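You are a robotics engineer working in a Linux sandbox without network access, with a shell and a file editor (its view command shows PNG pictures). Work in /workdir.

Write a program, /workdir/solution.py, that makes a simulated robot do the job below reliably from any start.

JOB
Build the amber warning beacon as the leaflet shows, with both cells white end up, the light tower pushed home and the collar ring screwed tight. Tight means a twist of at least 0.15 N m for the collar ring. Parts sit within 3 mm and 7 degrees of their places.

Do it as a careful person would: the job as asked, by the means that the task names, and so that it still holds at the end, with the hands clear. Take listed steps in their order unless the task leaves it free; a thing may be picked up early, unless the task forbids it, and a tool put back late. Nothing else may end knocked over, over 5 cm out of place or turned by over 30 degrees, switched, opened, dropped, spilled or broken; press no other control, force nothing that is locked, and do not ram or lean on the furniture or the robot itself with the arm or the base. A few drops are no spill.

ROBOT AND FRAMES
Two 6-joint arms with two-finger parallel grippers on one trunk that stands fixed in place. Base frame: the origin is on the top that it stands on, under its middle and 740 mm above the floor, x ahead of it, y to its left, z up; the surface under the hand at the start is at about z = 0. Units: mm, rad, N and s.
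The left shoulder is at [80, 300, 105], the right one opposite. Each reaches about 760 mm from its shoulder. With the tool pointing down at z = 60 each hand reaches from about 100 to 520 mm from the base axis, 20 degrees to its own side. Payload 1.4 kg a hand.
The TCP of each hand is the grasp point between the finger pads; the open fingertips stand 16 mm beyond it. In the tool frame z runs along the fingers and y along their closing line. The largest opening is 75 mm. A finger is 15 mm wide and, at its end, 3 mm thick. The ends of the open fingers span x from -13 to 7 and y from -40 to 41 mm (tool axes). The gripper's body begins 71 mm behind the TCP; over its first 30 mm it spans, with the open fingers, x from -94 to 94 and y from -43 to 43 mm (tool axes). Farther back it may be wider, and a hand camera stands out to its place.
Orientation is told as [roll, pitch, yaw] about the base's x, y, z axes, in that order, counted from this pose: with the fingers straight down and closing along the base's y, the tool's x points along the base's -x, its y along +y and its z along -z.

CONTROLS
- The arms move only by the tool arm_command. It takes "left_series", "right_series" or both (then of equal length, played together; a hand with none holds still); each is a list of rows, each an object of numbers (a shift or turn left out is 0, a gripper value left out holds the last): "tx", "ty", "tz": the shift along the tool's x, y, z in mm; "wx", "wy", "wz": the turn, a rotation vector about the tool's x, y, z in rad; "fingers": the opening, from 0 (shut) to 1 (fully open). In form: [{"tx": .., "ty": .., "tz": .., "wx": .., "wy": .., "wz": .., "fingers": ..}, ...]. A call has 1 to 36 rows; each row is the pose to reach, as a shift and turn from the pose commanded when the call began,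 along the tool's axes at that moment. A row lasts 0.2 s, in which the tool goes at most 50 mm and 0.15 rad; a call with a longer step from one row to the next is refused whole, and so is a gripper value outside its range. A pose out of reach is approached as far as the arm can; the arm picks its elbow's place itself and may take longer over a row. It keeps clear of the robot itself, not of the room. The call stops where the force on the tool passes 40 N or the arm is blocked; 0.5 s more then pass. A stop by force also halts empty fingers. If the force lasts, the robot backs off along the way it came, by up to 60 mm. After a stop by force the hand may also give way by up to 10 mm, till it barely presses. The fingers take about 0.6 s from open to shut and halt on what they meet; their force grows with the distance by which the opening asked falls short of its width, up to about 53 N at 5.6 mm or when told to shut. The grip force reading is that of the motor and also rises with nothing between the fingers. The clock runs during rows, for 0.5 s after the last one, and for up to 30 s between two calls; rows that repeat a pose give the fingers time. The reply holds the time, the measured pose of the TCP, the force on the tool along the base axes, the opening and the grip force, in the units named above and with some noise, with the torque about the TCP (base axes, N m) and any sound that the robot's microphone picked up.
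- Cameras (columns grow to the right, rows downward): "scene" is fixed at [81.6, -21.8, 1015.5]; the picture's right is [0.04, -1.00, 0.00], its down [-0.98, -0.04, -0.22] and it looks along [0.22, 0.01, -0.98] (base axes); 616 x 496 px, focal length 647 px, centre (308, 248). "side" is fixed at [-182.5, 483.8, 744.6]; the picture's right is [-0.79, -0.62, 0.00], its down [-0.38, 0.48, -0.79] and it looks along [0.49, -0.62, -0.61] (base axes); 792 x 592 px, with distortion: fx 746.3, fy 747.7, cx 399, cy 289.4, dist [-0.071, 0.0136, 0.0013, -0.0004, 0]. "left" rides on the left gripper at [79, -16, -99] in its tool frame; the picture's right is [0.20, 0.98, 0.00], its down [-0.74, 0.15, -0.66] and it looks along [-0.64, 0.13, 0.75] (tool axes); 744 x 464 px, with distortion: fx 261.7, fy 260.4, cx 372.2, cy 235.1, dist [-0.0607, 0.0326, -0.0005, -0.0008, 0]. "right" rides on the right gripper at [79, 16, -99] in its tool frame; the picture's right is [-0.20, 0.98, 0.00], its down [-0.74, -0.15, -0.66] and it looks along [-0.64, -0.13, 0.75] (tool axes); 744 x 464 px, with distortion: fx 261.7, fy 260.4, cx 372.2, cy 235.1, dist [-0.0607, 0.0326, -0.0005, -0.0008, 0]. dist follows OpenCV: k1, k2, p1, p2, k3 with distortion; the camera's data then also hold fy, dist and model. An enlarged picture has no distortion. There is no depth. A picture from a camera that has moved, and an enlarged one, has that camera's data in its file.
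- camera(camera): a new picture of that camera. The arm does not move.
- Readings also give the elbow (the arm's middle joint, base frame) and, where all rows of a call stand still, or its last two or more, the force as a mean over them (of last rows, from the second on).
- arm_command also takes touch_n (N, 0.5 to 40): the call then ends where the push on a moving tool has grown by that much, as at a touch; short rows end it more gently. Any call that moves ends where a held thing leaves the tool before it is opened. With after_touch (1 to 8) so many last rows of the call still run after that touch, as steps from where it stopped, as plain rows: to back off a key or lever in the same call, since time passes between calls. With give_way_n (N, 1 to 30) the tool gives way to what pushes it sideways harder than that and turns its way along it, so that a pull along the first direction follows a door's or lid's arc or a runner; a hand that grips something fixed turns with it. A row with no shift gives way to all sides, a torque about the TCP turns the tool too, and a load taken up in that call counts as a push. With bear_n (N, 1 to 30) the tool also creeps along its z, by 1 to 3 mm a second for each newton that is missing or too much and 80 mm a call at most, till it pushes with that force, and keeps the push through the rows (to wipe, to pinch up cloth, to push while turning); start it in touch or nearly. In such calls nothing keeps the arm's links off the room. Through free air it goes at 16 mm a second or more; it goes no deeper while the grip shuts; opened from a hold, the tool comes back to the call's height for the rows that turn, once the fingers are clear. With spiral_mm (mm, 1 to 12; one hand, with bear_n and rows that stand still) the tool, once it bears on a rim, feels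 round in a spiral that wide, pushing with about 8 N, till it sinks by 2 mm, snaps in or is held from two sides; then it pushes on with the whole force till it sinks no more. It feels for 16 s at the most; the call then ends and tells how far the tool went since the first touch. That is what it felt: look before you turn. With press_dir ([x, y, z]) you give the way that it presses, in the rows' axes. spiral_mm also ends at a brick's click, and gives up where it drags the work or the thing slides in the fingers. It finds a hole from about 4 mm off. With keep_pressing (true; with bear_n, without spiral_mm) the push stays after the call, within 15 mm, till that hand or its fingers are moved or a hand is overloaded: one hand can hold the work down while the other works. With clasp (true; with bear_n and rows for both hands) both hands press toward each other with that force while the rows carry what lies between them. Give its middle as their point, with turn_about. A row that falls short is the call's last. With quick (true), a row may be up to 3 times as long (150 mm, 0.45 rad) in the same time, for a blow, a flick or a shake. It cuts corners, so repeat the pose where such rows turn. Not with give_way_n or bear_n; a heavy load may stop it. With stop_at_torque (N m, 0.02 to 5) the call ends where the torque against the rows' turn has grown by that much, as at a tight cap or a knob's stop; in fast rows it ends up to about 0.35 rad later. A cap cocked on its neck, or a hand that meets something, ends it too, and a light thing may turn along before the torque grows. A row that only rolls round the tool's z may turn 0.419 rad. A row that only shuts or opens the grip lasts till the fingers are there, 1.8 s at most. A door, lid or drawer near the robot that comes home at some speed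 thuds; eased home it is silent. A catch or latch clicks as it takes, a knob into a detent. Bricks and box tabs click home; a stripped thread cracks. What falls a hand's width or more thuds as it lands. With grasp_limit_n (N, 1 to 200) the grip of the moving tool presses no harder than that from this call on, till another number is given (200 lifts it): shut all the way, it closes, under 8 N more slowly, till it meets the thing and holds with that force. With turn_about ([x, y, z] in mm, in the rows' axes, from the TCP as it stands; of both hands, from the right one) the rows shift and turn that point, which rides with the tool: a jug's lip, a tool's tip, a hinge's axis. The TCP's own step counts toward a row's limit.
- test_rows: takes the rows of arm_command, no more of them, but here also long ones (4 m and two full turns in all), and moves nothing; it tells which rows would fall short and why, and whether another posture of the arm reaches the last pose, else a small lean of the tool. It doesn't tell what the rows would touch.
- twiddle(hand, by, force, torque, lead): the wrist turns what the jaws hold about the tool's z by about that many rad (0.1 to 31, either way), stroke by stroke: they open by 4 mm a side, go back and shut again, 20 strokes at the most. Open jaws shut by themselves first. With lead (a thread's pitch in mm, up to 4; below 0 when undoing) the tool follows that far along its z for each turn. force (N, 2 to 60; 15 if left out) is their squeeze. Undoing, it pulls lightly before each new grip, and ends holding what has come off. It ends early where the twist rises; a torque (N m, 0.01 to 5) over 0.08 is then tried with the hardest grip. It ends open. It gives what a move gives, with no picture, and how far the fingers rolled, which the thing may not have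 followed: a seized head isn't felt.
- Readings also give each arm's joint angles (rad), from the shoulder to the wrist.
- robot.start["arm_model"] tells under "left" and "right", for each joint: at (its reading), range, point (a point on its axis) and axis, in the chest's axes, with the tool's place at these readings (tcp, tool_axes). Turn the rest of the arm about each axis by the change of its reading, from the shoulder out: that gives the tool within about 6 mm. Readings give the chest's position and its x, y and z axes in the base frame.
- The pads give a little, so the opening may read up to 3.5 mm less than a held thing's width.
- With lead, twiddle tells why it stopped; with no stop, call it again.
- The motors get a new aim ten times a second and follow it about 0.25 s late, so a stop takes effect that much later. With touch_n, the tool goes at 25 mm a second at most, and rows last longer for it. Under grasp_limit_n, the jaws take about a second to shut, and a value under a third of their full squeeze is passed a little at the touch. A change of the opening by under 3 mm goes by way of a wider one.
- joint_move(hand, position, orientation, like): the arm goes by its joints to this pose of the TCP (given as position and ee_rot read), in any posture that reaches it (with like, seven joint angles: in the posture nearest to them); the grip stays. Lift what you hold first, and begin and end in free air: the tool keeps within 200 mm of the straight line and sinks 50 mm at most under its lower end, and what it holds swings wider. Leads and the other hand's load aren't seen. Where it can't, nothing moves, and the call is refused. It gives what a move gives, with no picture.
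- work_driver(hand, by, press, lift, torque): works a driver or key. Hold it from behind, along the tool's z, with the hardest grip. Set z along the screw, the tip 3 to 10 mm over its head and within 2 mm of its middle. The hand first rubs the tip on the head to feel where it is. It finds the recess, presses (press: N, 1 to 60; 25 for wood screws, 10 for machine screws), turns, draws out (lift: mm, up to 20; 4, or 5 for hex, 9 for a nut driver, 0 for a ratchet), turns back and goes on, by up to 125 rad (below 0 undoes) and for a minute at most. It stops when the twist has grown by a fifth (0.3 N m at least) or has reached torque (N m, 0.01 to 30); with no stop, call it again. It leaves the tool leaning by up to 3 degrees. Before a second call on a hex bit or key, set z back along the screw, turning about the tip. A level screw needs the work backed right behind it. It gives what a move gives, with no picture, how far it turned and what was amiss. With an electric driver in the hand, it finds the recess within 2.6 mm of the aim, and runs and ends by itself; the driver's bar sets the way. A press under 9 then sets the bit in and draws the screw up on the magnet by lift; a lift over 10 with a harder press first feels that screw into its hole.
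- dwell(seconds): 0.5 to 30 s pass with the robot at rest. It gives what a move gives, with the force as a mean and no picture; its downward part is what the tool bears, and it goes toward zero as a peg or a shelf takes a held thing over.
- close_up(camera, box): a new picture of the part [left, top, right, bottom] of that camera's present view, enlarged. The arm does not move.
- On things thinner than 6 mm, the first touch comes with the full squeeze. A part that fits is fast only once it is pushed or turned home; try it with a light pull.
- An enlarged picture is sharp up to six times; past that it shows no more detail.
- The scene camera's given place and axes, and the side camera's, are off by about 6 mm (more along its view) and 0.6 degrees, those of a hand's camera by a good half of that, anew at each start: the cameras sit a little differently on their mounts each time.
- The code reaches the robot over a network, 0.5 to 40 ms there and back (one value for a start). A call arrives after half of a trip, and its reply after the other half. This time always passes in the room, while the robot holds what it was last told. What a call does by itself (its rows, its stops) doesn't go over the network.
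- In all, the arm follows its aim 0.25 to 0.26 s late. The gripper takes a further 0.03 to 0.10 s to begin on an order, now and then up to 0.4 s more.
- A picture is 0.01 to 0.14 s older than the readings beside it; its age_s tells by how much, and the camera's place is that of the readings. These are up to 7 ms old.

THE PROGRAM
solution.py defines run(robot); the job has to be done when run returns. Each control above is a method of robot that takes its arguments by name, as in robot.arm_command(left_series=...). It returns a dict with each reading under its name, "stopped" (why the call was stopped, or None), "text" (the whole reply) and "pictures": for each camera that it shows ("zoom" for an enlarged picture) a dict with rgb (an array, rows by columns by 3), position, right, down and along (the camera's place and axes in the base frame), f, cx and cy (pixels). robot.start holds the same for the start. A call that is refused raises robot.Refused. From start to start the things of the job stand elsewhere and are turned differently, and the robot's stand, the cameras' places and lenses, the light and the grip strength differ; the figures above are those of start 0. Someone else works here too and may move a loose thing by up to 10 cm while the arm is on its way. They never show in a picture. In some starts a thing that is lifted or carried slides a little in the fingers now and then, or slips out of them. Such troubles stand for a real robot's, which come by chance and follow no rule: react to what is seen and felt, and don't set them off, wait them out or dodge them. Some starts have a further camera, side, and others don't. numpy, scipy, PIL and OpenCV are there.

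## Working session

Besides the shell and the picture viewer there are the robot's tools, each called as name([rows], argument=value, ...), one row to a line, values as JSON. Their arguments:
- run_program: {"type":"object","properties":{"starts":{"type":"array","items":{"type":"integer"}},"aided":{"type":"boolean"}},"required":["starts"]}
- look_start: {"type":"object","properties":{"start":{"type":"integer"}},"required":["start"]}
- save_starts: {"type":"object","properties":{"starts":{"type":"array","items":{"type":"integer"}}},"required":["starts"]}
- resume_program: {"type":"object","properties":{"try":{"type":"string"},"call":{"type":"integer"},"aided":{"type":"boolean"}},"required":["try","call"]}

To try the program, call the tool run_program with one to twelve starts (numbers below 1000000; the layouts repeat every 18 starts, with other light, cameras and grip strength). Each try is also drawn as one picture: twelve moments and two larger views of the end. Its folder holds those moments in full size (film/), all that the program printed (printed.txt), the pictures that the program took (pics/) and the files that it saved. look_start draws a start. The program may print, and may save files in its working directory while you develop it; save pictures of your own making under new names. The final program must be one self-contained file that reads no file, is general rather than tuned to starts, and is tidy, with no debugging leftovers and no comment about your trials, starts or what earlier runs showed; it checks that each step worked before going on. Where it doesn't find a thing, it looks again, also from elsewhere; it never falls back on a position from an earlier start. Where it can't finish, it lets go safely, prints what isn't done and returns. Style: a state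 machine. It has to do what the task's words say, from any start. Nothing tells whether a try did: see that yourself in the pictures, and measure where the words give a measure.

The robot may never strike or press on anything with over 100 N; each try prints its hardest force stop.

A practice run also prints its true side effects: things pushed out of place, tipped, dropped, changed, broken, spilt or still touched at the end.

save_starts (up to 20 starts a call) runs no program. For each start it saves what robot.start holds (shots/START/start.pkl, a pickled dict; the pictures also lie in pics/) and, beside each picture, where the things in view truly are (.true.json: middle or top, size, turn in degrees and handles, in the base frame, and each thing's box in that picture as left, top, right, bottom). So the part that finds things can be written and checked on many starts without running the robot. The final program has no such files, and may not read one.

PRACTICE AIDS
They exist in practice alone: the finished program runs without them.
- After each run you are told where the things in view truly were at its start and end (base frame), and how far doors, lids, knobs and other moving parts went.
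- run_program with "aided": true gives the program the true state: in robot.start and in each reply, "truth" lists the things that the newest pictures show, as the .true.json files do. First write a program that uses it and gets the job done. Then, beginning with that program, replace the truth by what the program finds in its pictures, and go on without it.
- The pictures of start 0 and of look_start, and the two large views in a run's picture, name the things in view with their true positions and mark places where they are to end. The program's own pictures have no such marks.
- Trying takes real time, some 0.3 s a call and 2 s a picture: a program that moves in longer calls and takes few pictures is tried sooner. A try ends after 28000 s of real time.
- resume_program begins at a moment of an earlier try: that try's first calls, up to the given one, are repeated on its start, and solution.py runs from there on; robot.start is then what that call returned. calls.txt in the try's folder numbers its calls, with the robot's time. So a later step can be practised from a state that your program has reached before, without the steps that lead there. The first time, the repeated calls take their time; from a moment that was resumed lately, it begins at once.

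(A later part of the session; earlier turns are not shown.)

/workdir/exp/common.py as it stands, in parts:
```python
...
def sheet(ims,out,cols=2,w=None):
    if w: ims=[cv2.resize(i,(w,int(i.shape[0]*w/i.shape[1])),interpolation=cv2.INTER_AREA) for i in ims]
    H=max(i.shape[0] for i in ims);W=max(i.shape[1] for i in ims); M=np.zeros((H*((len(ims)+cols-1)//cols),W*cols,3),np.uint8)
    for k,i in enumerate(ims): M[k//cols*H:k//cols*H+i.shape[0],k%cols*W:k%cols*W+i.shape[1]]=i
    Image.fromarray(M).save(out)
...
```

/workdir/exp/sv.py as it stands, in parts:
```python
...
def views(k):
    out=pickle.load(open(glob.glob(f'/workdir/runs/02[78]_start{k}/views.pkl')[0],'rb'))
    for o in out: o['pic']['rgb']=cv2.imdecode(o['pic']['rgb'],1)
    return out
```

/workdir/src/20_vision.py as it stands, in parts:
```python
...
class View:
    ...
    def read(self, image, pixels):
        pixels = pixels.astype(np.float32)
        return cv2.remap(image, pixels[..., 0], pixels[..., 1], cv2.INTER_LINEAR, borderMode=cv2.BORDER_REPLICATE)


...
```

```bash
cd /workdir && cat exp/sv.py exp/t7.py exp/t8.py exp/t9.py exp/common.py; cat build.sh sh.sh lg.sh; ls runs
```

```text
exec(open('/workdir/exp/common.py').read())
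NAMES = {'beacon base': 'base', 'blue cell': 'cell', 'round flasher board': 'board', 'seal ring': 'seal', 'amber lens': 'lens', 'light tower': 'tower', 'collar ring': 'collar'}
def truth(k):
    T={}
    for f in glob.glob(f'/workdir/shots/{k%18}/pics/*.true.json'):
        for t in json.load(open(f))['things']: T[(t['name'],tuple(t['centre']))]=t
    return [(NAMES.get(t['name'],t['name']),np.array(t['centre']),t) for t in T.values()]
def views(k):
    out=pickle.load(open(glob.glob(f'/workdir/runs/02[78]_start{k}/views.pkl')[0],'rb'))
    for o in out: o['pic']['rgb']=cv2.imdecode(o['pic']['rgb'],1)
    return out
exec(open('/workdir/exp/sv.py').read())
ims=[]
for k in map(int,sys.argv[1:]):
    link=FakeLink(k); H=Hands(link); C=Chart(H.arms); V=views(k)
    for o in V:
        if o['tag'] in('scene','side'): link.reply={**link.reply,**o['reply']}; C.enter(View(o['pic']))
    parts=[Part(n,upright(c*[1,1,0]+UP*(25 if n=='seal' else 0))) for n,c,t in truth(k) if n in SHAPES]
    s=[(c,t) for n,c,t in truth(k) if n=='seal'][0]; parts.append(Part('holder',upright(s[0]*[1,1,0],(s[1]['yaw']-90)*DEG)))
    im=np.zeros((*GRID.shape[:2],3),np.uint8); im[C.seen]=(90,90,90); im[C.pale]=(220,220,220); im[C.bare]=(40,140,60)
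    b=C.beyond(); im[b]=im[b]//2+np.array([0,0,120],np.uint8); im[C.clutter(parts)]=(255,0,0); w=C.wall(); im[:,np.abs(GRID[0,:,1]-w)<3]=(255,255,0)
    for n,c,t in truth(k):
        if n=='leaflet': im[cells_at(np.array([[c[0]-97,c[1]+d] for d in range(-210,211,2)]))]=(255,0,255)
    im=cv2.resize(im[::-1,::-1],None,fx=1,fy=1,interpolation=cv2.INTER_NEAREST); cv2.putText(im,f'{k} {w:.0f}',(4,190),0,.5,(255,255,0),1); ims.append(im)
sheet(ims,'/workdir/pics/m1.png',4)
exec(open('/workdir/exp/sv.py').read())
KINDS=['base','cell','board','tower','seal','lens','collar']
for k in map(int,sys.argv[1:]):
    link=FakeLink(k); H=Hands(link); C=Chart(H.arms); V=views(k); T=[(n,c) for n,c,t in truth(k) if n in KINDS]; out=[]; t0=time.time(); rnd=0
    for o in V:
        if o['tag']=='scene':
            link.reply={**link.reply,**o['reply']}; m=C.enter(View(o['pic'])); rnd+=1
            P=patches(m&~C.beyond()&(GRID[...,1]>C.wall()+10)); done=np.zeros(len(P),bool)
        if o['tag']=='scene_tile':
            v=View(o['pic']); px=v.project(P+UP*15); ok=v.holds(px,45*v.scale(P.mean(0)))&~done; done|=ok
            for kind in KINDS:
                for f in detect(v,kind,P[ok],PATCH*.72):
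                    c=apply(f.pose,SHAPES[kind].cloud).mean(0); d=min(norm(c[:2]-p[:2]) for n,p in T if n==kind)
                    out.append((k,rnd,kind,d,f.quality,f.count,f.score,tilt_of(f.pose),*c))
    pickle.dump(out,open(f'/tmp/det{k}.pkl','wb')); print(k,len(P),done.sum(),len(out),'%.0fs'%(time.time()-t0),flush=True)
import pickle,numpy as np
D=[r for k in range(18) for r in pickle.load(open(f'/tmp/det{k}.pkl','rb'))]
for kind in ['base','cell','board','tower','seal','lens','collar']:
    R=[r for r in D if r[2]==kind]; best={}
    for r in R:
        key=(r[0],r[1],int(r[8]//60),int(r[9]//60)) if r[3]>=22 or kind=='cell' else (r[0],r[1])
        if key not in best or r[4]*r[6]>best[key][4]*best[key][6]: best[key]=r
    tr=sorted([r for r in best.values() if r[3]<22],key=lambda r:r[4]*r[6]); fa=sorted([r for r in best.values() if r[3]>=22],key=lambda r:-r[4]*r[6])
    f=lambda r:'%d:%.2f/%.2f'%(r[0],r[4],r[6])
    print(kind,len(tr),'median %.2f/%.2f'%(np.median([r[4] for r in tr]),np.median([r[6] for r in tr])),'err %.0f %.0f'%(np.median([r[3] for r in tr]),max(r[3] for r in tr)),'\n  worst true',*map(f,tr[:9]),'\n  best false',*[f(r)+'@%d,%d'%r[8:10] for r in fa[:5]])
import sys,os,glob,pickle,json,time
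from PIL import Image
for f in sorted(glob.glob('/workdir/src/[0-8]*.py')): exec(compile(open(f).read(),f,'exec'))
np.set_printoptions(precision=2,suppress=True,linewidth=200)
def load(run):
    R=pickle.load(open(f'{run}/rec.pkl','rb'))
    for r in R: r['pic']=dict(r['cam'],rgb=np.array(Image.open(f"{run}/{r['file']}").convert('RGB')))
    return R
def draw(view,items,gamma=0.7,text=None):
    im=(255*(view.rgb/255)**gamma).astype(np.uint8).copy()
    for shape,pose in items:
        t=Trace(view,shape,pose)
        if not len(t.chosen): continue
        sc=view.scale(pose[:3,3]); g,s=find_edges(view,t,max(.3*sc,2))
        for p,gg,ss in zip(t.pixels,g,s):
            ok=abs(gg)<max(.22*sc,1.2) and ss>.12
            cv2.circle(im,tuple(int(round(v*16)) for v in p),18,(0,255,0) if ok else (255,0,255),-1,cv2.LINE_AA,4)
    if text: cv2.putText(im,text,(4,im.shape[0]-8),0,.5,(255,255,0),1,cv2.LINE_AA)
    return im
def sheet(ims,out,cols=2,w=None):
    if w: ims=[cv2.resize(i,(w,int(i.shape[0]*w/i.shape[1])),interpolation=cv2.INTER_AREA) for i in ims]
    H=max(i.shape[0] for i in ims);W=max(i.shape[1] for i in ims); M=np.zeros((H*((len(ims)+cols-1)//cols),W*cols,3),np.uint8)
    for k,i in enumerate(ims): M[k//cols*H:k//cols*H+i.shape[0],k%cols*W:k%cols*W+i.shape[1]]=i
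    Image.fromarray(M).save(out)
class FakeLink:
    def __init__(s,start=0): s.reply=pickle.load(open(f'/workdir/shots/{start}/start.pkl','rb'))
def state(path):
    link=FakeLink()
    class U(pickle.Unpickler):
        def persistent_load(s,i): return link if i[0]=='link' else globals()[i[1]] if i[0]=='cls' else SHAPES[i[1]]
    H=U(open(path,'rb')).load(); link.reply={**link.reply,**getattr(H,'saved_reply',{})}; return H
def ps(p): return '%s yaw %.1f tilt %.1f'%(p[:3,3].round(1),yaw_of(p)/DEG,tilt_of(p)/DEG)
def get(H,kind): return next(p for p in H.world.parts if p.kind==kind)
#!/bin/bash
# build.sh [dev file]: concatenates src into solution.py; a dev file is appended for practice runs
cd /workdir
cat src/[0-9]*.py | python -c "import sys;print(sys.stdin.read().rstrip())" > solution.py
for f in "$@"; do echo >> solution.py; echo >> solution.py; cat "$f" >> solution.py; done
python -m py_compile solution.py && wc -l solution.py
#!/bin/bash
# sh.sh run cols width pattern... -> pics/m1.png
d=$(ls -d runs/$1_*/my); c=$2; w=$3; shift 3; f=""
for p in "$@"; do f="$f $(ls $d/$p)"; done
python mont.py pics/m1.png $c $w $f
#!/bin/bash
grep -v 'look ' runs/$1_*/log.txt | cut -c1-260 | grep -v "arm r"
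002_start0
003_start0
004_start0
005_start0
006_start0
007_start0
008_start0
009_start0
010_start0
011_start0
012_start0
013_start0
014_start0
015_start0
016_start0
017_start0
018_start0
019_start0
020_start0
021_start0
022_start0
023_start0
024_start0
025_start0
026_start0
027_start0
027_start1
027_start2
027_start3
027_start4
027_start5
027_start6
027_start7
027_start8
028_start10
028_start11
028_start12
028_start13
028_start14
028_start15
028_start16
028_start17
028_start9
```

```bash
cd /workdir && python - <<'E'
exec(open('/workdir/exp/sv.py').read())
ims=[]
for k in (0,4,7,11,13,16):
    V=[o for o in views(k) if o['tag']=='scene']; ims.append(V[1]['pic']['rgb'])
    print(k,[o['tag'] for o in views(k)].count('scene_tile'),V[1]['pic']['position'],V[1]['pic']['f'],V[1]['pic']['rgb'].shape,'side' in [o['tag'] for o in views(k)])
sheet(ims,'pics/m1.png',3,560)
E
```

```text
0 12 [  81.6  -21.8 1015.5] 647.2 (496, 616, 3) True
4 24 [ 220.2 -324.  1118.7] 500.4 (496, 616, 3) True
7 24 [  -4.9   84.4 1047.9] 614.3 (496, 616, 3) True
11 12 [-65.9 -35.9 962.6] 575.1 (496, 616, 3) True
13 12 [ -18.5   -0.9 1048.4] 656.5 (496, 616, 3) True
16 12 [  49.9  -36.6 1031.1] 604.4 (496, 616, 3) True
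```

View /workdir/pics/m1.png

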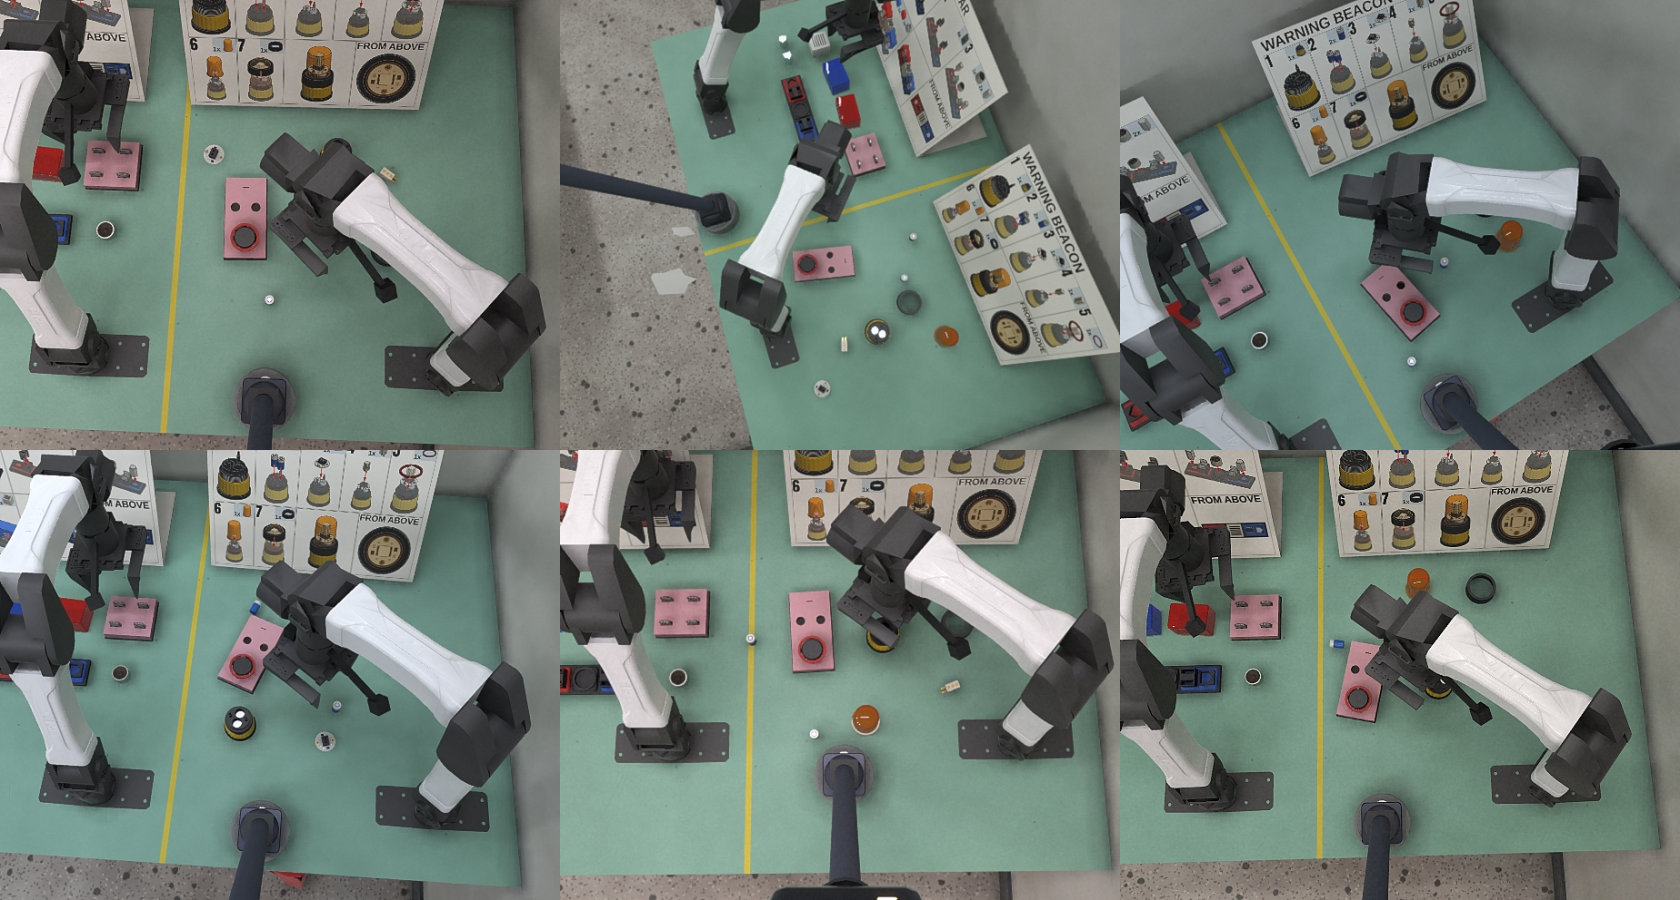

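```bash
cd /workdir && cat exp/e1.py; echo ------; cat exp/e2.py; ls -l --time-style=full-iso runs/027_start*/views.pkl | awk '{print $7,$9}'; for r in 018 019 020; do echo == $r; ls runs/${r}_start0; done
```

```text
for n in ('pick','insert','align','put_down','inspect','calibrate'): wrap(Hands,n)
def run(robot):
    link=Link(Counting(robot)); H=Hands(link); W=H.world; arm=H.arms[0]
    from_truth(W,0)
    W.obstacles.append(Obstacle([Wedge(210,270,25*DEG)],upright([495,-40,0]),8)); W.obstacles.append(Obstacle([Box([230,8,0],[380,84,16])]))
    base=H.planner.base
    try:
        m=arm.mount.copy(); H.calibrate(arm,base); log('mount',tw(twist_to(m,arm.mount)),'errors',arm.errors[:6]/DEG,arm.errors[6:9],'base',ps(base.pose))
        dump(H,'calibrated')
        spot=upright([270,-300,0],0*DEG)
        best=min(((H.planner.pick_cost(arm,base,base.pose,g)+H.planner.pick_cost(arm,base,spot,g),i,g) for i,g in enumerate(grasps(base))))
        log(best[0],best[2].family)
        H.pick(arm,base,best[2]); H.put_down(arm,base,spot,best[2]); dump(H,'moved')
        for cell in [p for p in W.parts if p.kind=='cell']:
            H.inspect(cell); cost,plan=H.planner.direct(cell); log('plan',cost,plan.grasp.family,plan.release,ps(plan.seat))
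            H.pick(arm,cell,plan.grasp)
            t=H.insert(arm,cell,plan.seat,plan.release); log('inserted',tw(t))
            H.let_go(arm,arm.opening+5,0); cell.ride(base,base.pose@plan.seat); cell.fitted=True
            arm.glide(shifted(arm.pose,UP*25)); a,b=H.look(arm,base,cell); log('cell in base',ps(inverse(a)@b) if b is not None else None)
            dump(H,'cell')
    except Exception: log(traceback.format_exc()); print(traceback.format_exc())
    log('errors',arm.errors[:6]/DEG,arm.errors[6:9],'base',ps(base.pose))
------
def run(robot):
    link=Link(Counting(robot)); H=undump('/workdir/runs/007_start0/state_131.pkl',link); W=H.world; arm=H.arms[0]; base=H.planner.base
    for o in W.obstacles+W.fixtures: o.parent=None
    W.obstacles.append(Obstacle([Box([-500,-900,0],[900,-440,900])]))
    try:
        todo=[p for p in W.parts if not p.fitted and p is not base]; t0=time.process_time()
        plan=H.planner.site(todo); log('site',ps(plan.spot),H.planner.site_cost(plan.spot,todo),time.process_time()-t0)
        H.pick(arm,base,plan.grasp); H.put_down(arm,base,plan.spot,plan.grasp); dump(H,'moved')
        for kind in ('tower',):
            part=get(H,kind); plan=fetch(H,part); H.plan=plan; dump(H,'held')
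            t=H.insert(arm,part,plan.seat,3); log('inserted',tw(t)); shot(link,kind,base.pose[:3,3]+[0,0,70],60,['side']); dump(H,'in')
    except Exception: log(traceback.format_exc()); print(traceback.format_exc())
    log('errors',arm.errors[:6]/DEG,arm.errors[6:9],'base',ps(base.pose))
20:00:54.237557955 runs/027_start0/views.pkl
20:00:55.365557905 runs/027_start1/views.pkl
20:01:19.157556836 runs/027_start2/views.pkl
20:00:57.737557798 runs/027_start3/views.pkl
20:01:29.841556356 runs/027_start4/views.pkl
20:00:59.613557714 runs/027_start5/views.pkl
20:01:18.085556884 runs/027_start6/views.pkl
20:01:46.097555626 runs/027_start7/views.pkl
20:01:23.645556635 runs/027_start8/views.pkl
== 018
calls.txt
film
film.png
log.txt
my
pics
printed.txt
rec.pkl
solution.py
state_242.pkl
== 019
calls.txt
film
film.png
log.txt
my
pics
printed.txt
rec.pkl
solution.py
state_229.pkl
state_249.pkl
state_253.pkl
== 020
calls.txt
film
film.png
log.txt
my
pics
printed.txt
rec.pkl
solution.py
state_275.pkl
```

```bash
cd /workdir && for r in 019 020; do echo == $r; cut -c1-200 runs/${r}_start0/log.txt | head -90; done
```

```text
== 019
[221 0s] look seal q 0.99 n 171 moved [ 0.79 -0.31 -0.76] [0. 0. 0.] sd [1.5 1.5 1.4] -> [266.4  49.   24.1] yaw 92.1 tilt 0.1
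[222 258s]    arm r 2  F [-0.3, -0.3, 0.1] T [0.0, 0.0, -0.03] w 64.0 0.1  
[223 258s] look seal q 1.00 n 172 moved [ 0.73 -0.3  -0.48] [ 0. -0. -0.] sd [1.4 1.4 1.4] -> [266.5  49.   24.3] yaw 92.2 tilt 0.1
[224 259s]    arm r 1 {'grasp_limit_n': 200} F [-0.1, -0.4, 0.2] T [0.01, 0.01, 0.01] w 54.0 0.1  
[225 261s]    arm r 1  F [-0.9, -1.4, 0.4] T [0.04, -0.01, -0.01] w 49.5 1.3 stopped in row 1 (right hand): the held thing left the tool; the commanded pose is now the measured one stopped in row 1 (r
[226 262s]    arm r 1  F [-0.9, -2.9, -1.4] T [0.02, -0.03, -0.03] w 48.2 50.4  
[227 262s] look seal q 0.99 n 154 moved [-0.11 -0.5  -0.03] [0.2 0.4 0. ] sd [1.4 1.4 1.4] -> [265.8  48.7  24.7] yaw 92.3 tilt 0.4
[227 262s] local [1.  0.  9.8] yaw -159.0 tilt 179.4
[228 265s]    arm r 12  F [0.6, 0.4, -1.3] T [0.0, 0.01, 0.05] w 48.2 0.5  
[229 265s] look seal q 0.84 n 127 moved [ 1.12  1.45 -5.84] [ 1.5 -0.5 -0. ] sd [1.3 2.2 2.5] -> [266.7  50.7  38. ] yaw 92.2 tilt 1.6
[229 265s] local [-0.8 -0.3 15.7] yaw -31.2 tilt 178.3
[229 265s] STATE 229 held
[229 265s] INSERT right seal  1.0455182036952777
[230 270s]    arm r 19  F [1.4, -0.7, 0.4] T [0.04, 0.06, 0.03] w 48.2 0.0  
[230 270s] ALIGN right seal  68 1.5
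[231 270s] look base q 0.81 n 184 moved [ 0.51 -0.48  0.16] [-0.1 -0.1  0.2] sd [1.5 1.5 1.4] -> [ 271.2 -301.6    0.2] yaw 28.7 tilt 0.4
[231 270s] look seal q 0.75 n 114 moved [ 0.11 -0.06 -0.32] [-0.1 -0.1 -0. ] sd [2.5 0.6 2.5] -> [ 269.9 -300.5  113.1] yaw 28.9 tilt 0.2
[232 271s]    arm r 1  F [0.1, 0.4, 0.7] T [0.0, 0.0, -0.01] w 48.2 0.8  
[233 271s] look base q 0.80 n 184 moved [-0.08 -0.74  0.18] [-0.   0.   0.2] sd [1.5 1.5 1.4] -> [ 270.7 -301.9    0.3] yaw 28.7 tilt 0.4
[233 271s] look seal q 0.75 n 114 moved [ 0.28 -0.02 -0.41] [-0.1 -0.3  0. ] sd [2.5 0.6 2.5] -> [ 269.8 -301.2  112.9] yaw 28.8 tilt 0.1
[234 274s]    arm r 9  F [-0.4, 0.6, 1.0] T [-0.02, 0.06, 0.02] w 49.0 5.4  
[234 274s] ALIGN right seal  26 0.45
[235 274s] look base q 0.83 n 168 moved [ 0.12  0.05 -0.3 ] [-0.   0.   0.6] sd [1.5 1.5 1.4] -> [ 270.9 -301.3   -0.2] yaw 29.2 tilt 0.4
[235 274s] look seal q 0.83 n 107 moved [-1.62  0.44  2.4 ] [-0.3  1.7 -0. ] sd [2.5 0.6 2.5] -> [ 268.9 -301.5   74.2] yaw 28.5 tilt 1.5
[236 275s]    arm r 1  F [-0.3, -1.0, 0.4] T [0.02, 0.04, 0.0] w 49.0 5.5  
[237 275s] look base q 0.83 n 162 moved [-0.05  0.67  0.08] [-0.  -0.   0.5] sd [1.4 1.4 1.4] -> [ 270.7 -300.6    0.2] yaw 29.1 tilt 0.3
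[237 275s] look seal q 0.82 n 106 moved [-1.32  0.3   1.99] [ 0.   1.7 -0. ] sd [2.5 0.6 2.5] -> [ 268.7 -301.    71.7] yaw 28.8 tilt 2.1
[238 276s]    arm r 1  F [0.8, 0.0, 0.5] T [-0.01, 0.0, 0.01] w 49.0 5.4  
[239 276s] look base q 0.82 n 162 moved [-0.27  0.39  0.03] [0.1 0.1 0.5] sd [1.4 1.4 1.4] -> [ 270.5 -300.8    0.1] yaw 29.1 tilt 0.3
[239 276s] look seal q 0.80 n 102 moved [-1.31  0.32  2.01] [-0.1  1.7 -0. ] sd [2.5 0.6 2.5] -> [ 268.8 -300.4   71.5] yaw 29.2 tilt 2.1
[240 277s]    arm r 1  F [1.1, -0.3, -0.9] T [-0.03, 0.01, -0.03] w 49.0 4.8  
[241 277s] look base q 0.81 n 163 moved [-0.24  0.32 -0.04] [0.  0.1 0.4] sd [1.4 1.4 1.4] -> [ 270.5 -300.8    0.1] yaw 29.0 tilt 0.4
[241 277s] look seal q 0.80 n 102 moved [-1.32  0.32  1.99] [-0.   1.6 -0. ] sd [2.5 0.6 2.5] -> [ 268.8 -300.4   71.4] yaw 29.2 tilt 2.1
[242 278s]    arm r 3  F [0.3, 0.0, 0.3] T [0.03, 0.01, 0.02] w 49.0 5.3  
[242 278s] ALIGN right seal  11 0.45
[243 278s] look base q 0.80 n 149 moved [ 0.04  0.17 -0.43] [-0.   0.   0.1] sd [1.4 1.4 1.4] -> [ 270.8 -301.    -0.3] yaw 28.8 tilt 0.4
[243 278s] look seal q 0.87 n 93 moved [-1.41  0.34  2.09] [-0.1  1.7 -0. ] sd [2.5 0.6 2.5] -> [ 271.  -300.4   58.3] yaw 29.2 tilt 1.7
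[244 280s]    arm r 1  F [0.8, -0.6, -0.1] T [0.02, 0.0, 0.02] w 49.0 5.0  
[245 280s] look base q 0.83 n 160 moved [-0.12  0.49 -0.07] [-0.  -0.   0.3] sd [1.4 1.4 1.4] -> [ 270.6 -300.6    0. ] yaw 29.0 tilt 0.3
[245 280s] look seal q 0.88 n 88 moved [-1.33  0.26  2.02] [-0.2  1.5 -0. ] sd [2.5 0.6 2.5] -> [ 269.6 -300.1   56.7] yaw 29.2 tilt 1.7
[246 282s]    arm r 5  F [-0.8, -0.5, 2.6] T [-0.04, -0.02, -0.06] w 49.0 5.1  
[247 282s] look base q 0.78 n 169 moved [ 0.09 -0.3   0.03] [ 0.  -0.2  1. ] sd [2.2 2.2 1.4] -> [ 270.8 -301.4    0.1] yaw 29.8 tilt 0.2
[247 282s] look seal q 0.92 n 81 moved [-0.88  0.37  2.48] [ -0.1 -12.5   0. ] sd [2.5 0.6 2.5] -> [ 269.5 -301.2   50.6] yaw 28.9 tilt 12.7
[247 282s] inserted [-1.32 -0.08  6.46] [ -0.1 -12.7  -0.8]
[249 282s] STATE 249 in
[250 284s]    arm r 3  F [0.0, 0.2, 0.2] T [-0.02, 0.03, -0.01] w 59.0 0.0  
[251 284s] look base q 0.79 n 178 moved [-0.19 -0.05  0.19] [-0.  -0.   0.2] sd [1.6 1.6 1.4] -> [ 270.5 -301.3    0.3] yaw 29.6 tilt 0.3
[251 284s] look seal q 0.58 n 55 moved [ 0.41 -0.61 -0.57] [ 1.2 -2.3  0. ] sd [1. 1. 2.] -> [ 271.  -301.7   43.7] yaw 29.6 tilt 2.4
[251 284s] seal [ 0.  -0.7 43.4] yaw 0.0 tilt 2.6
[252 285s]    arm r 4  F [-0.7, -0.3, -0.5] T [0.02, -0.03, 0.01] w 59.0 0.1  
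[253 285s] look base q 0.76 n 172 moved [-1.07  0.54  0.97] [-0.   0.1  0.1] sd [1.5 1.5 1.4] -> [ 269.6 -300.8    1. ] yaw 29.6 tilt 0.4
[253 285s] look seal q 0.51 n 51 moved [-0.77 -0.81  1.7 ] [-2.7 -1.5  0. ] sd [1. 1. 2.] -> [ 269.  -301.4   46.7] yaw 29.6 tilt 3.3
[253 285s] seal [-1.1 -0.3 45.7] yaw 0.0 tilt 3.1
[253 285s] STATE 253 seal done
== 020
[253 0s] room 21.722948616583125
[254 286s]    arm r 2  F [-0.4, 0.0, 0.7] T [-0.01, 0.04, -0.02] w 62.0 0.2  
[255 286s] look base q 0.75 n 163 moved [ 0.21 -0.4   0.19] [-0.  -0.1 -0. ] sd [1.5 1.5 1.4] -> [ 270.7 -301.6    0.3] yaw 29.4 tilt 0.3
[256 288s]    arm r 5  F [0.6, 0.4, 0.7] T [-0.04, -0.01, 0.01] w 62.0 0.0  
[257 290s]    arm r 1 {'grasp_limit_n': 8} F [-0.5, -0.1, -0.4] T [0.01, 0.0, -0.01] w 49.0 10.6  
[258 290s] look base q 0.78 n 169 moved [0.02 0.37 0.2 ] [-0.1  0.   0. ] sd [1.5 1.5 1.4] -> [ 270.6 -300.9    0.3] yaw 29.5 tilt 0.4
[258 290s] look seal q 0.52 n 43 moved [ 0.55 -0.67  1.65] [-0.2 -0.3  0. ] sd [1. 1. 2.] -> [ 271.3 -301.3   46. ] yaw 29.5 tilt 0.5
[259 292s]    arm r 1  F [-0.6, -0.7, -0.4] T [0.01, 0.02, -0.02] w 62.0 0.0  
[260 293s]    arm r 3  F [-1.3, 0.4, 0.4] T [-0.01, -0.02, -0.02] w 62.0 0.1  
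[261 293s] look base q 0.76 n 172 moved [-0.95 -0.31  0.81] [0.  0.1 0.1] sd [1.4 1.4 1.4] -> [ 269.6 -301.5    0.9] yaw 29.5 tilt 0.4
[261 293s] look seal q 0.77 n 78 moved [0.77 0.01 0.45] [-0.2 -0.2  0. ] sd [1. 1. 2.] -> [ 270.5 -301.3   45.4] yaw 29.5 tilt 0.5
[261 293s] seal [ 0.6 -0.4 44.5] yaw -0.0 tilt 0.3
[263 293s] room 34.142560588124596
[264 297s]    arm r 16  F [0.4, -0.4, 0.0] T [-0.01, -0.03, -0.04] w 62.0 0.1  
[265 297s] look base q 0.73 n 160 moved [1.38 0.15 1.03] [-0.  -0.4  0.3] sd [1.5 1.5 1.4] -> [ 271.8 -301.1    1.2] yaw 29.8 tilt 0.4
[266 299s]    arm r 5  F [1.4, 0.1, 1.9] T [-0.02, 0.02, -0.03] w 62.0 0.0  
[267 300s]    arm r 1  F [0.5, -0.2, -1.7] T [-0.02, 0.03, 0.03] w 62.0 0.1  
[268 301s]    arm r 1  F [0.2, 0.5, -0.2] T [0.02, 0.0, -0.02] w 62.0 0.1  
[269 303s]    arm r 1 {'grasp_limit_n': 8} F [1.1, 0.2, 0.7] T [0.02, -0.01, -0.01] w 49.2 10.2  
[270 303s] look base q 0.74 n 165 moved [ 0.88 -0.25  0.52] [ 0.1 -0.2  0.1] sd [1.4 1.4 1.4] -> [ 271.5 -301.4    0.7] yaw 29.7 tilt 0.2
[270 303s] look seal q 0.79 n 62 moved [-0.02  0.52  1.61] [-0.1  1.4 -0. ] sd [1. 1. 2.] -> [ 271.4 -300.8   46.3] yaw 29.6 tilt 1.4
[271 305s]    arm r 1  F [-0.4, 1.0, -0.1] T [0.0, 0.02, -0.01] w 62.2 0.0  
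[272 306s]    arm r 3  F [1.4, -1.2, 0.1] T [0.02, -0.01, 0.05] w 62.2 0.1  
[273 306s] look base q 0.74 n 164 moved [ 0.36 -0.21  1.25] [-0.  -0.1  0.3] sd [1.4 1.4 1.4] -> [ 271.  -301.4    1.4] yaw 29.8 tilt 0.3
[273 306s] look seal q 0.81 n 79 moved [0.01 0.68 0.13] [ 0.1 -0.1 -0. ] sd [1. 1. 2.] -> [ 271.1 -300.5   45.5] yaw 29.8 tilt 0.2
[273 306s] seal [ 0.4  0.6 44.2] yaw -0.0 tilt 0.2
[275 306s] STATE 275 centred
```

```bash
cd /workdir && sed -n '/^def run/,$p' runs/018_start0/solution.py; sed -n '/^def run/,$p' runs/019_start0/solution.py; sed -n '/^def run/,$p' runs/020_start0/solution.py;  sed -n '/^def run/,$p' runs/021_start0/solution.py; sed -n '/^def run/,$p' runs/022_start0/solution.py; sed -n '/^def tau6/,$p' runs/023_start0/solution.py
```

```text
def run(robot):
    link=Link(Counting(robot)); H=undump('/workdir/runs/014_start0/state_229.pkl',link); W=H.world; arm=H.arms[0]; base=H.planner.base
    seal=part=get(H,'seal'); plan=H.plan
    try:
        arm.glide(shifted(arm.pose,[-15,-85,0]),step=8); H.look(arm,seal); log('local',ps(part.local))
        p=seal.pose; arm.glide(shifted(arm.pose,-UP*(p[2,3]-3)),step=3); H.look(arm,seal)
        pose=seal.pose; arm.held=None; arm.stay(2,60); seal.rest(upright(pose[:3,3]*[1,1,0]),NUDGED*2)
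        pose,=H.look(arm,seal); g=shifted(pose@plan.grasp.local,UP*1.5); arm.glide(g,step=3,tolerance=0.6); pose,=H.look(arm,seal); log('in tool',ps(inverse(arm.pose)@pose)); dump(H,'table')
        for w in (49,45.5,42,38): arm.stay(1,w); arm.stay(1); H.look(arm,seal)
        arm.glide(shifted(arm.pose,UP*12),step=3);H.look(arm,seal)
    except Exception: log(traceback.format_exc()); print(traceback.format_exc())
def run(robot):
    link=Link(Counting(robot)); H=undump('/workdir/runs/013_start0/state_220.pkl',link); W=H.world; arm=H.arms[0]; base=H.planner.base
    try:
        seal=part=get(H,'seal'); plan=H.plan
        pose,=H.look(arm,seal); arm.glide(shifted(pose@plan.grasp.local,-UP*5),step=3,tolerance=0.7); pose,=H.look(arm,seal)
        arm.stay(1,54,grasp_limit_n=200); arm.stay(1,48.7); arm.stay(1); pose,=H.look(arm,seal)
        part.ride(arm,pose); arm.held,H.grip=part,part.local; log('local',ps(part.local))
        arm.glide(shifted(arm.pose,UP*22),step=2); H.look(arm,seal); log('local',ps(part.local)); dump(H,'held')
        depth=16-part.local[2,3]
        t=H.insert(arm,part,plan.seat,max(depth,0)+0.7); log('inserted',tw(t)); shot(link,'seal',base.pose[:3,3]+[0,0,50],50,['side']); dump(H,'in')
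        H.let_go(arm,arm.opening+10,0); part.ride(base,base.pose@plan.seat); part.fitted=True
        a,b=H.look(arm,base,part); log('seal',ps(inverse(a)@b))
        arm.glide(shifted(arm.pose,UP*40)); a,b=H.look(arm,base,part); log('seal',ps(inverse(a)@b)); dump(H,'seal done')
    except Exception: log(traceback.format_exc()); print(traceback.format_exc())
def run(robot):
    link=Link(Counting(robot)); H=undump('/workdir/runs/019_start0/state_253.pkl',link); W=H.world; arm=H.arms[0]; base=H.planner.base
    try:
        seal=part=get(H,'seal'); plan=H.plan; R=arm.pose[:3,:3]
        for turn in (0,np.pi/2):
            T=rot(UP*turn)@R
            def tool(z): return frame(base.pose[:3,3]*[1,1,0]+UP*z-T@TIP_EDGE,T)
            log('room',W.room(arm,arm.joints_for(tool(41)),60,skip=[base]))
            arm.glide(tool(60),fingers=62); H.look(arm,base); arm.glide(tool(41),step=5,tolerance=1)
            arm.stay(1,0,grasp_limit_n=8); H.look(arm,base,part); arm.stay(1,62); arm.glide(tool(75)); a,b=H.look(arm,base,part); log('seal',ps(inverse(a)@b))
            shot(link,'seal',base.pose[:3,3]+[0,0,50],40,['side'])
        dump(H,'centred')
    except Exception: log(traceback.format_exc()); print(traceback.format_exc())
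def run(robot):
    link=Link(Counting(robot)); H=undump('/workdir/runs/020_start0/state_275.pkl',link); W=H.world; arm=H.arms[0]; base=H.planner.base
    try:
        arm.stay(1,75,grasp_limit_n=200)
        part=get(H,'lens'); plan=H.plan=fetch(H,part); dump(H,'held')
        t=H.insert(arm,part,plan.seat,0); log('inserted',tw(t)); shot(link,'lens',base.pose[:3,3]+[0,0,60],60,['side']); dump(H,'in')
        H.let_go(arm,arm.opening+12,0); part.ride(base,base.pose@plan.seat); part.fitted=True
        a,b=H.look(arm,base,part); log('lens',b is not None and ps(inverse(a)@b))
        arm.glide(shifted(arm.pose,UP*45)); a,b=H.look(arm,base,part); log('lens',b is not None and ps(inverse(a)@b)); shot(link,'lens',base.pose[:3,3]+[0,0,60],60,['side']); dump(H,'lens done')
    except Exception: log(traceback.format_exc()); print(traceback.format_exc())
def run(robot):
    link=Link(Counting(robot)); H=undump('/workdir/runs/021_start0/state_317.pkl',link); W=H.world; arm=H.arms[0]; base=H.planner.base
    try:
        arm.stay(1,75,grasp_limit_n=200)
        part=get(H,'collar'); plan=H.plan=fetch(H,part); dump(H,'held')
        t=H.insert(arm,part,plan.seat,2); log('inserted',tw(t)); s=arm.pose
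        for k in range(5):
            arm.push(frame([*s[:2,3],arm.pose[2,3]-1.5],s[:3,:3]),2,part.pose[:3,3]); log('z',part.pose[2,3])
        a,b=H.look(arm,base,part); log('collar',b is not None and ps(inverse(a)@b))
        shot(link,'collar',base.pose[:3,3]+[0,0,50],50,['side']); dump(H,'in')
    except Exception: log(traceback.format_exc()); print(traceback.format_exc())
```

```bash
cd /workdir && grep -h "turned" runs/026_start0/log.txt | cut -c1-190; sed -n '/^def run/,$p' runs/025_start0/solution.py
```

```text
[470 548s] turned -40 z 58.82 err [ 0.73  1.13 -1.17] [ 0.3 -0.2  0.5] dq [  2. -24. -22.  21.  31.  -7.] tau6 0.043 Fz 10.3  []
[471 550s] turned -80 z 58.60 err [2.53 0.12 0.07] [ 0.1 -0.7  0.4] dq [  1. -25. -24.  38.  16.  -6.] tau6 -0.008 Fz 10.8  []
[472 551s] turned -120 z 58.53 err [ 3.01 -1.35  0.24] [-0.5 -0.9  0.7] dq [  2. -26. -24.  39.   0. -10.] tau6 0.029 Fz 11.8  []
[473 552s] turned -120 z 58.07 err [ 2.93 -1.5  -0.17] [-0.2 -0.9  0.6] dq [ -1. -37. -35.  63.  -8. -12.] tau6 0.016 Fz 15.3  []
[474 553s] turned -120 z 57.66 err [ 2.93 -1.52 -0.11] [-0.4 -0.8  0.5] dq [ -0. -48. -47.  89. -10. -10.] tau6 -0.053 Fz 20.1  []
[475 554s] turned -120 z 57.27 err [ 2.74 -1.78 -0.09] [-0.2 -0.9  0.4] dq [ -3. -57. -56. 109. -15. -12.] tau6 -0.056 Fz 22.8  []
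[476 555s] turned -120 z 57.17 err [ 2.74 -1.78  0.2 ] [-0.2 -0.9  0.4] dq [ -3. -58. -57. 110. -15. -12.] tau6 0.048 Fz 23.4  []
[477 556s] turned -123 z 57.02 err [ 2.74 -2.18  0.15] [-0.4 -0.7  0.6] dq [ -3. -55. -59. 112. -17. -15.] tau6 -0.123 Fz 24.1  []
[478 557s] turned -126 z 56.96 err [ 2.85 -2.09  0.24] [-0.3 -0.7  0.7] dq [ -2. -54. -61. 111. -22. -16.] tau6 -0.020 Fz 22.8  []
[479 558s] turned -129 z 56.53 err [ 2.94 -2.01 -0.13] [-0.3 -0.9  0.6] dq [ -2. -57. -57. 105. -27. -14.] tau6 -0.104 Fz 23.0  []
[480 559s] turned -132 z 55.79 err [ 2.72 -2.43 -0.44] [-0.5 -1.2  0.5] dq [ -3. -62. -52.  99. -29. -14.] tau6 0.004 Fz 22.5  []
[481 560s] turned -135 z 54.42 err [ 2.99 -2.58 -1.07] [-0.6 -1.   0.7] dq [ -2. -58. -53.  96. -32. -16.] tau6 -0.017 Fz 22.1  []
[482 561s] turned -138 z 52.14 err [ 2.76 -2.99 -1.98] [-0.5 -1.1  0.7] dq [ -4. -58. -49.  90. -37. -19.] tau6 -0.043 Fz 23.3  []
[483 562s] turned -141 z 51.60 err [ 2.85 -3.03 -0.24] [-0.4 -0.9  0.5] dq [ -6. -56. -58.  98. -43. -17.] tau6 -0.025 Fz 21.2  []
[484 562s] turned -144 z 51.48 err [ 2.79 -3.01  0.18] [-0.5 -0.9  0.9] dq [ -4. -56. -59.  97. -46. -22.] tau6 -0.012 Fz 24.5  []
[485 564s] turned -147 z 51.53 err [ 2.72 -3.09  0.35] [-0.6 -1.   0.9] dq [ -3. -59. -58.  94. -48. -21.] tau6 -0.067 Fz 23.3  []
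[486 564s] turned -150 z 51.42 err [ 2.67 -3.45  0.19] [-0.6 -1.   0.9] dq [ -5. -59. -58.  91. -52. -23.] tau6 -0.049 Fz 23.3  []
[487 565s] turned -153 z 51.33 err [ 2.59 -3.62  0.21] [-0.6 -0.9  1.4] dq [ -4. -56. -61.  89. -56. -32.] tau6 -0.102 Fz 25.0  []
[488 566s] turned -156 z 51.13 err [ 2.51 -3.63  0.1 ] [-0.7 -0.7  1.3] dq [ -4. -53. -63.  88. -58. -29.] tau6 -0.291 Fz 23.0  []
[489 567s] turned -159 z 51.15 err [ 2.3  -3.63  0.33] [-0.7 -1.   1.8] dq [ -3. -57. -61.  83. -61. -37.] tau6 -0.104 Fz 22.6  []
[490 568s] turned -162 z 50.80 err [ 2.06 -3.37 -0.05] [-0.9 -0.9  2.5] dq [  2. -57. -61.  78. -61. -43.] tau6 -0.391 Fz 24.8  []
[491 569s] turned -165 z 50.88 err [ 2.04 -4.15  0.37] [-1.1 -0.8  2.9] dq [  2. -54. -65.  77. -62. -52.] tau6 -0.358 Fz 24.7  []
[492 570s] turned -168 z 50.89 err [ 1.79 -4.64  0.31] [-1.2 -1.   3.4] dq [  2. -57. -63.  70. -62. -60.] tau6 -0.367 Fz 24.4  []
[493 571s] turned -171 z 50.85 err [ 1.86 -4.01  0.27] [-1.2 -0.9  3.3] dq [  4. -55. -65.  68. -65. -56.] tau6 -0.325 Fz 24.1  []
[494 572s] turned -174 z 50.68 err [ 1.01 -4.53  0.12] [-1.5 -0.9  3.3] dq [  4. -58. -63.  64. -64. -56.] tau6 -0.369 Fz 24.0  []
[495 573s] turned -177 z 50.46 err [ 0.86 -4.73  0.09] [-1.3 -0.7  3.6] dq [  2. -55. -66.  61. -69. -63.] tau6 -0.441 Fz 24.8  []
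[496 574s] turned -180 z 50.60 err [ 0.7  -5.34  0.44] [-1.4 -0.7  3.6] dq [ -0. -54. -68.  59. -69. -66.] tau6 -0.418 Fz 25.3  []
[497 575s] turned -183 z 50.21 err [ 0.02 -5.98 -0.09] [-1.6 -0.6  3. ] dq [ -3. -57. -65.  53. -69. -59.] tau6 -0.403 Fz 24.7  []
[498 576s] turned -186 z 49.96 err [-0.79 -5.62  0.05] [-1.6 -0.5  3.7] dq [ -0. -56. -67.  52. -69. -68.] tau6 -0.424 Fz 25.2  []
[499 577s] turned -189 z 49.79 err [-0.79 -6.08  0.13] [-1.7 -0.3  3.4] dq [ -2. -54. -70.  49. -70. -64.] tau6 -0.387 Fz 23.3  []
[500 578s] turned -186 z 50.00 err [ 0.13 -5.92  0.51] [-1.5 -0.4  0.5] dq [ -7. -61. -65.  55. -71. -18.] tau6 -0.042 Fz 24.1  []
[501 578s] turned -183 z 49.00 err [-0.05 -5.16 -0.7 ] [-1.3 -0.1 -2. ] dq [-10. -61. -58.  60. -73.  21.] tau6 0.204 Fz 24.2  []
[502 579s] turned -180 z 48.97 err [ 0.17 -5.39  0.27] [-1.1 -0.2 -2.7] dq [-15. -64. -59.  68. -74.  30.] tau6 0.415 Fz 26.7  []
[503 580s] turned -177 z 48.96 err [ 0.68 -5.38  0.29] [-1.  -0.1 -3.7] dq [-17. -61. -60.  74. -73.  45.] tau6 0.401 Fz 24.3  []
[504 581s] turned -174 z 49.33 err [ 0.86 -5.21  0.67] [-0.9 -0.2 -3.4] dq [-18. -62. -60.  78. -73.  38.] tau6 0.242 Fz 24.7  []
[505 582s] turned -171 z 49.19 err [ 0.92 -5.24  0.16] [-0.9 -0.3 -2.8] dq [-17. -61. -58.  78. -70.  28.] tau6 0.151 Fz 24.6  []
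[506 583s] turned -168 z 49.57 err [ 1.26 -4.89  0.67] [-0.7 -0.4 -1.9] dq [-16. -59. -61.  82. -69.  14.] tau6 0.032 Fz 26.1  []
[507 584s] turned -165 z 49.41 err [ 1.38 -4.76  0.14] [-0.8 -0.5 -1.5] dq [-14. -59. -59.  82. -66.   9.] tau6 -0.009 Fz 24.6  []
[508 585s] turned -162 z 49.44 err [ 1.41 -4.82  0.33] [-0.7 -0.7 -1.7] dq [-16. -62. -57.  85. -65.  10.] tau6 0.036 Fz 26.0  []
[509 586s] turned -159 z 50.24 err [ 1.69 -4.62  1.1 ] [-0.8 -0.8 -1.1] dq [-13. -64. -58.  89. -60.   3.] tau6 -0.025 Fz 24.4  []
[510 587s] turned -156 z 49.90 err [ 1.9  -4.52 -0.03] [-0.7 -0.7 -1.2] dq [-13. -59. -57.  89. -57.   5.] tau6 -0.014 Fz 23.6  []
[511 588s] turned -153 z 49.81 err [ 1.88 -4.41  0.2 ] [-0.7 -0.8 -1.2] dq [-14. -62. -55.  91. -54.   4.] tau6 -0.011 Fz 23.1  []
[512 589s] turned -150 z 49.63 err [ 2.06 -4.31  0.12] [-0.5 -0.9 -1.2] dq [-15. -63. -54.  92. -53.   3.] tau6 0.022 Fz 25.9  []
def run(robot):
    link=Link(Counting(robot)); H=undump('/workdir/runs/024_start0/state_459.pkl',link); W=H.world; arm=H.arms[0]; base=H.planner.base
    try:
        part=get(H,'collar')
        for k in range(2):
            axis=base.pose[:3,3]*[1,1,0]
            arm.push(arm.pose,0,axis,1); arm.held=None; part.ride(base,part.pose); part.fitted=True; arm.stay(2,70); arm.stay(1,70,grasp_limit_n=200); s=arm.pose
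            a,b=H.look(arm,base,part); log('collar free',b is not None and ps(inverse(a)@b))
            arm.play([arm.joints_for(frame(axis)@upright([0,0,0],x*DEG)@frame(-axis)@s) for x in np.linspace(0,210,29)[1:]])
            a,b=H.look(arm,base,part); log('collar free',b is not None and ps(inverse(a)@b))
            T=arm.pose; T[:2,3]=a[:2,3]+(T[:3,:3]@[-1.15,0,0])[:2]; T[2,3]=b[2,3]+24; arm.glide(T,tolerance=0.8)
            arm.stay(2,63); arm.stay(1,0,grasp_limit_n=40); part.ride(arm,b); arm.held=part; H.grip=part.local
            dump(H,'regrip')
            turn(H,arm,base,-210*DEG,10,15*DEG)
            a,b=H.look(arm,base,part); log('collar',b is not None and ps(inverse(a)@b), ps(a))
        shot(link,'collar',base.pose[:3,3]+[0,0,50],50,['side']); dump(H,'in')
    except Exception: log(traceback.format_exc()); print(traceback.format_exc())
```

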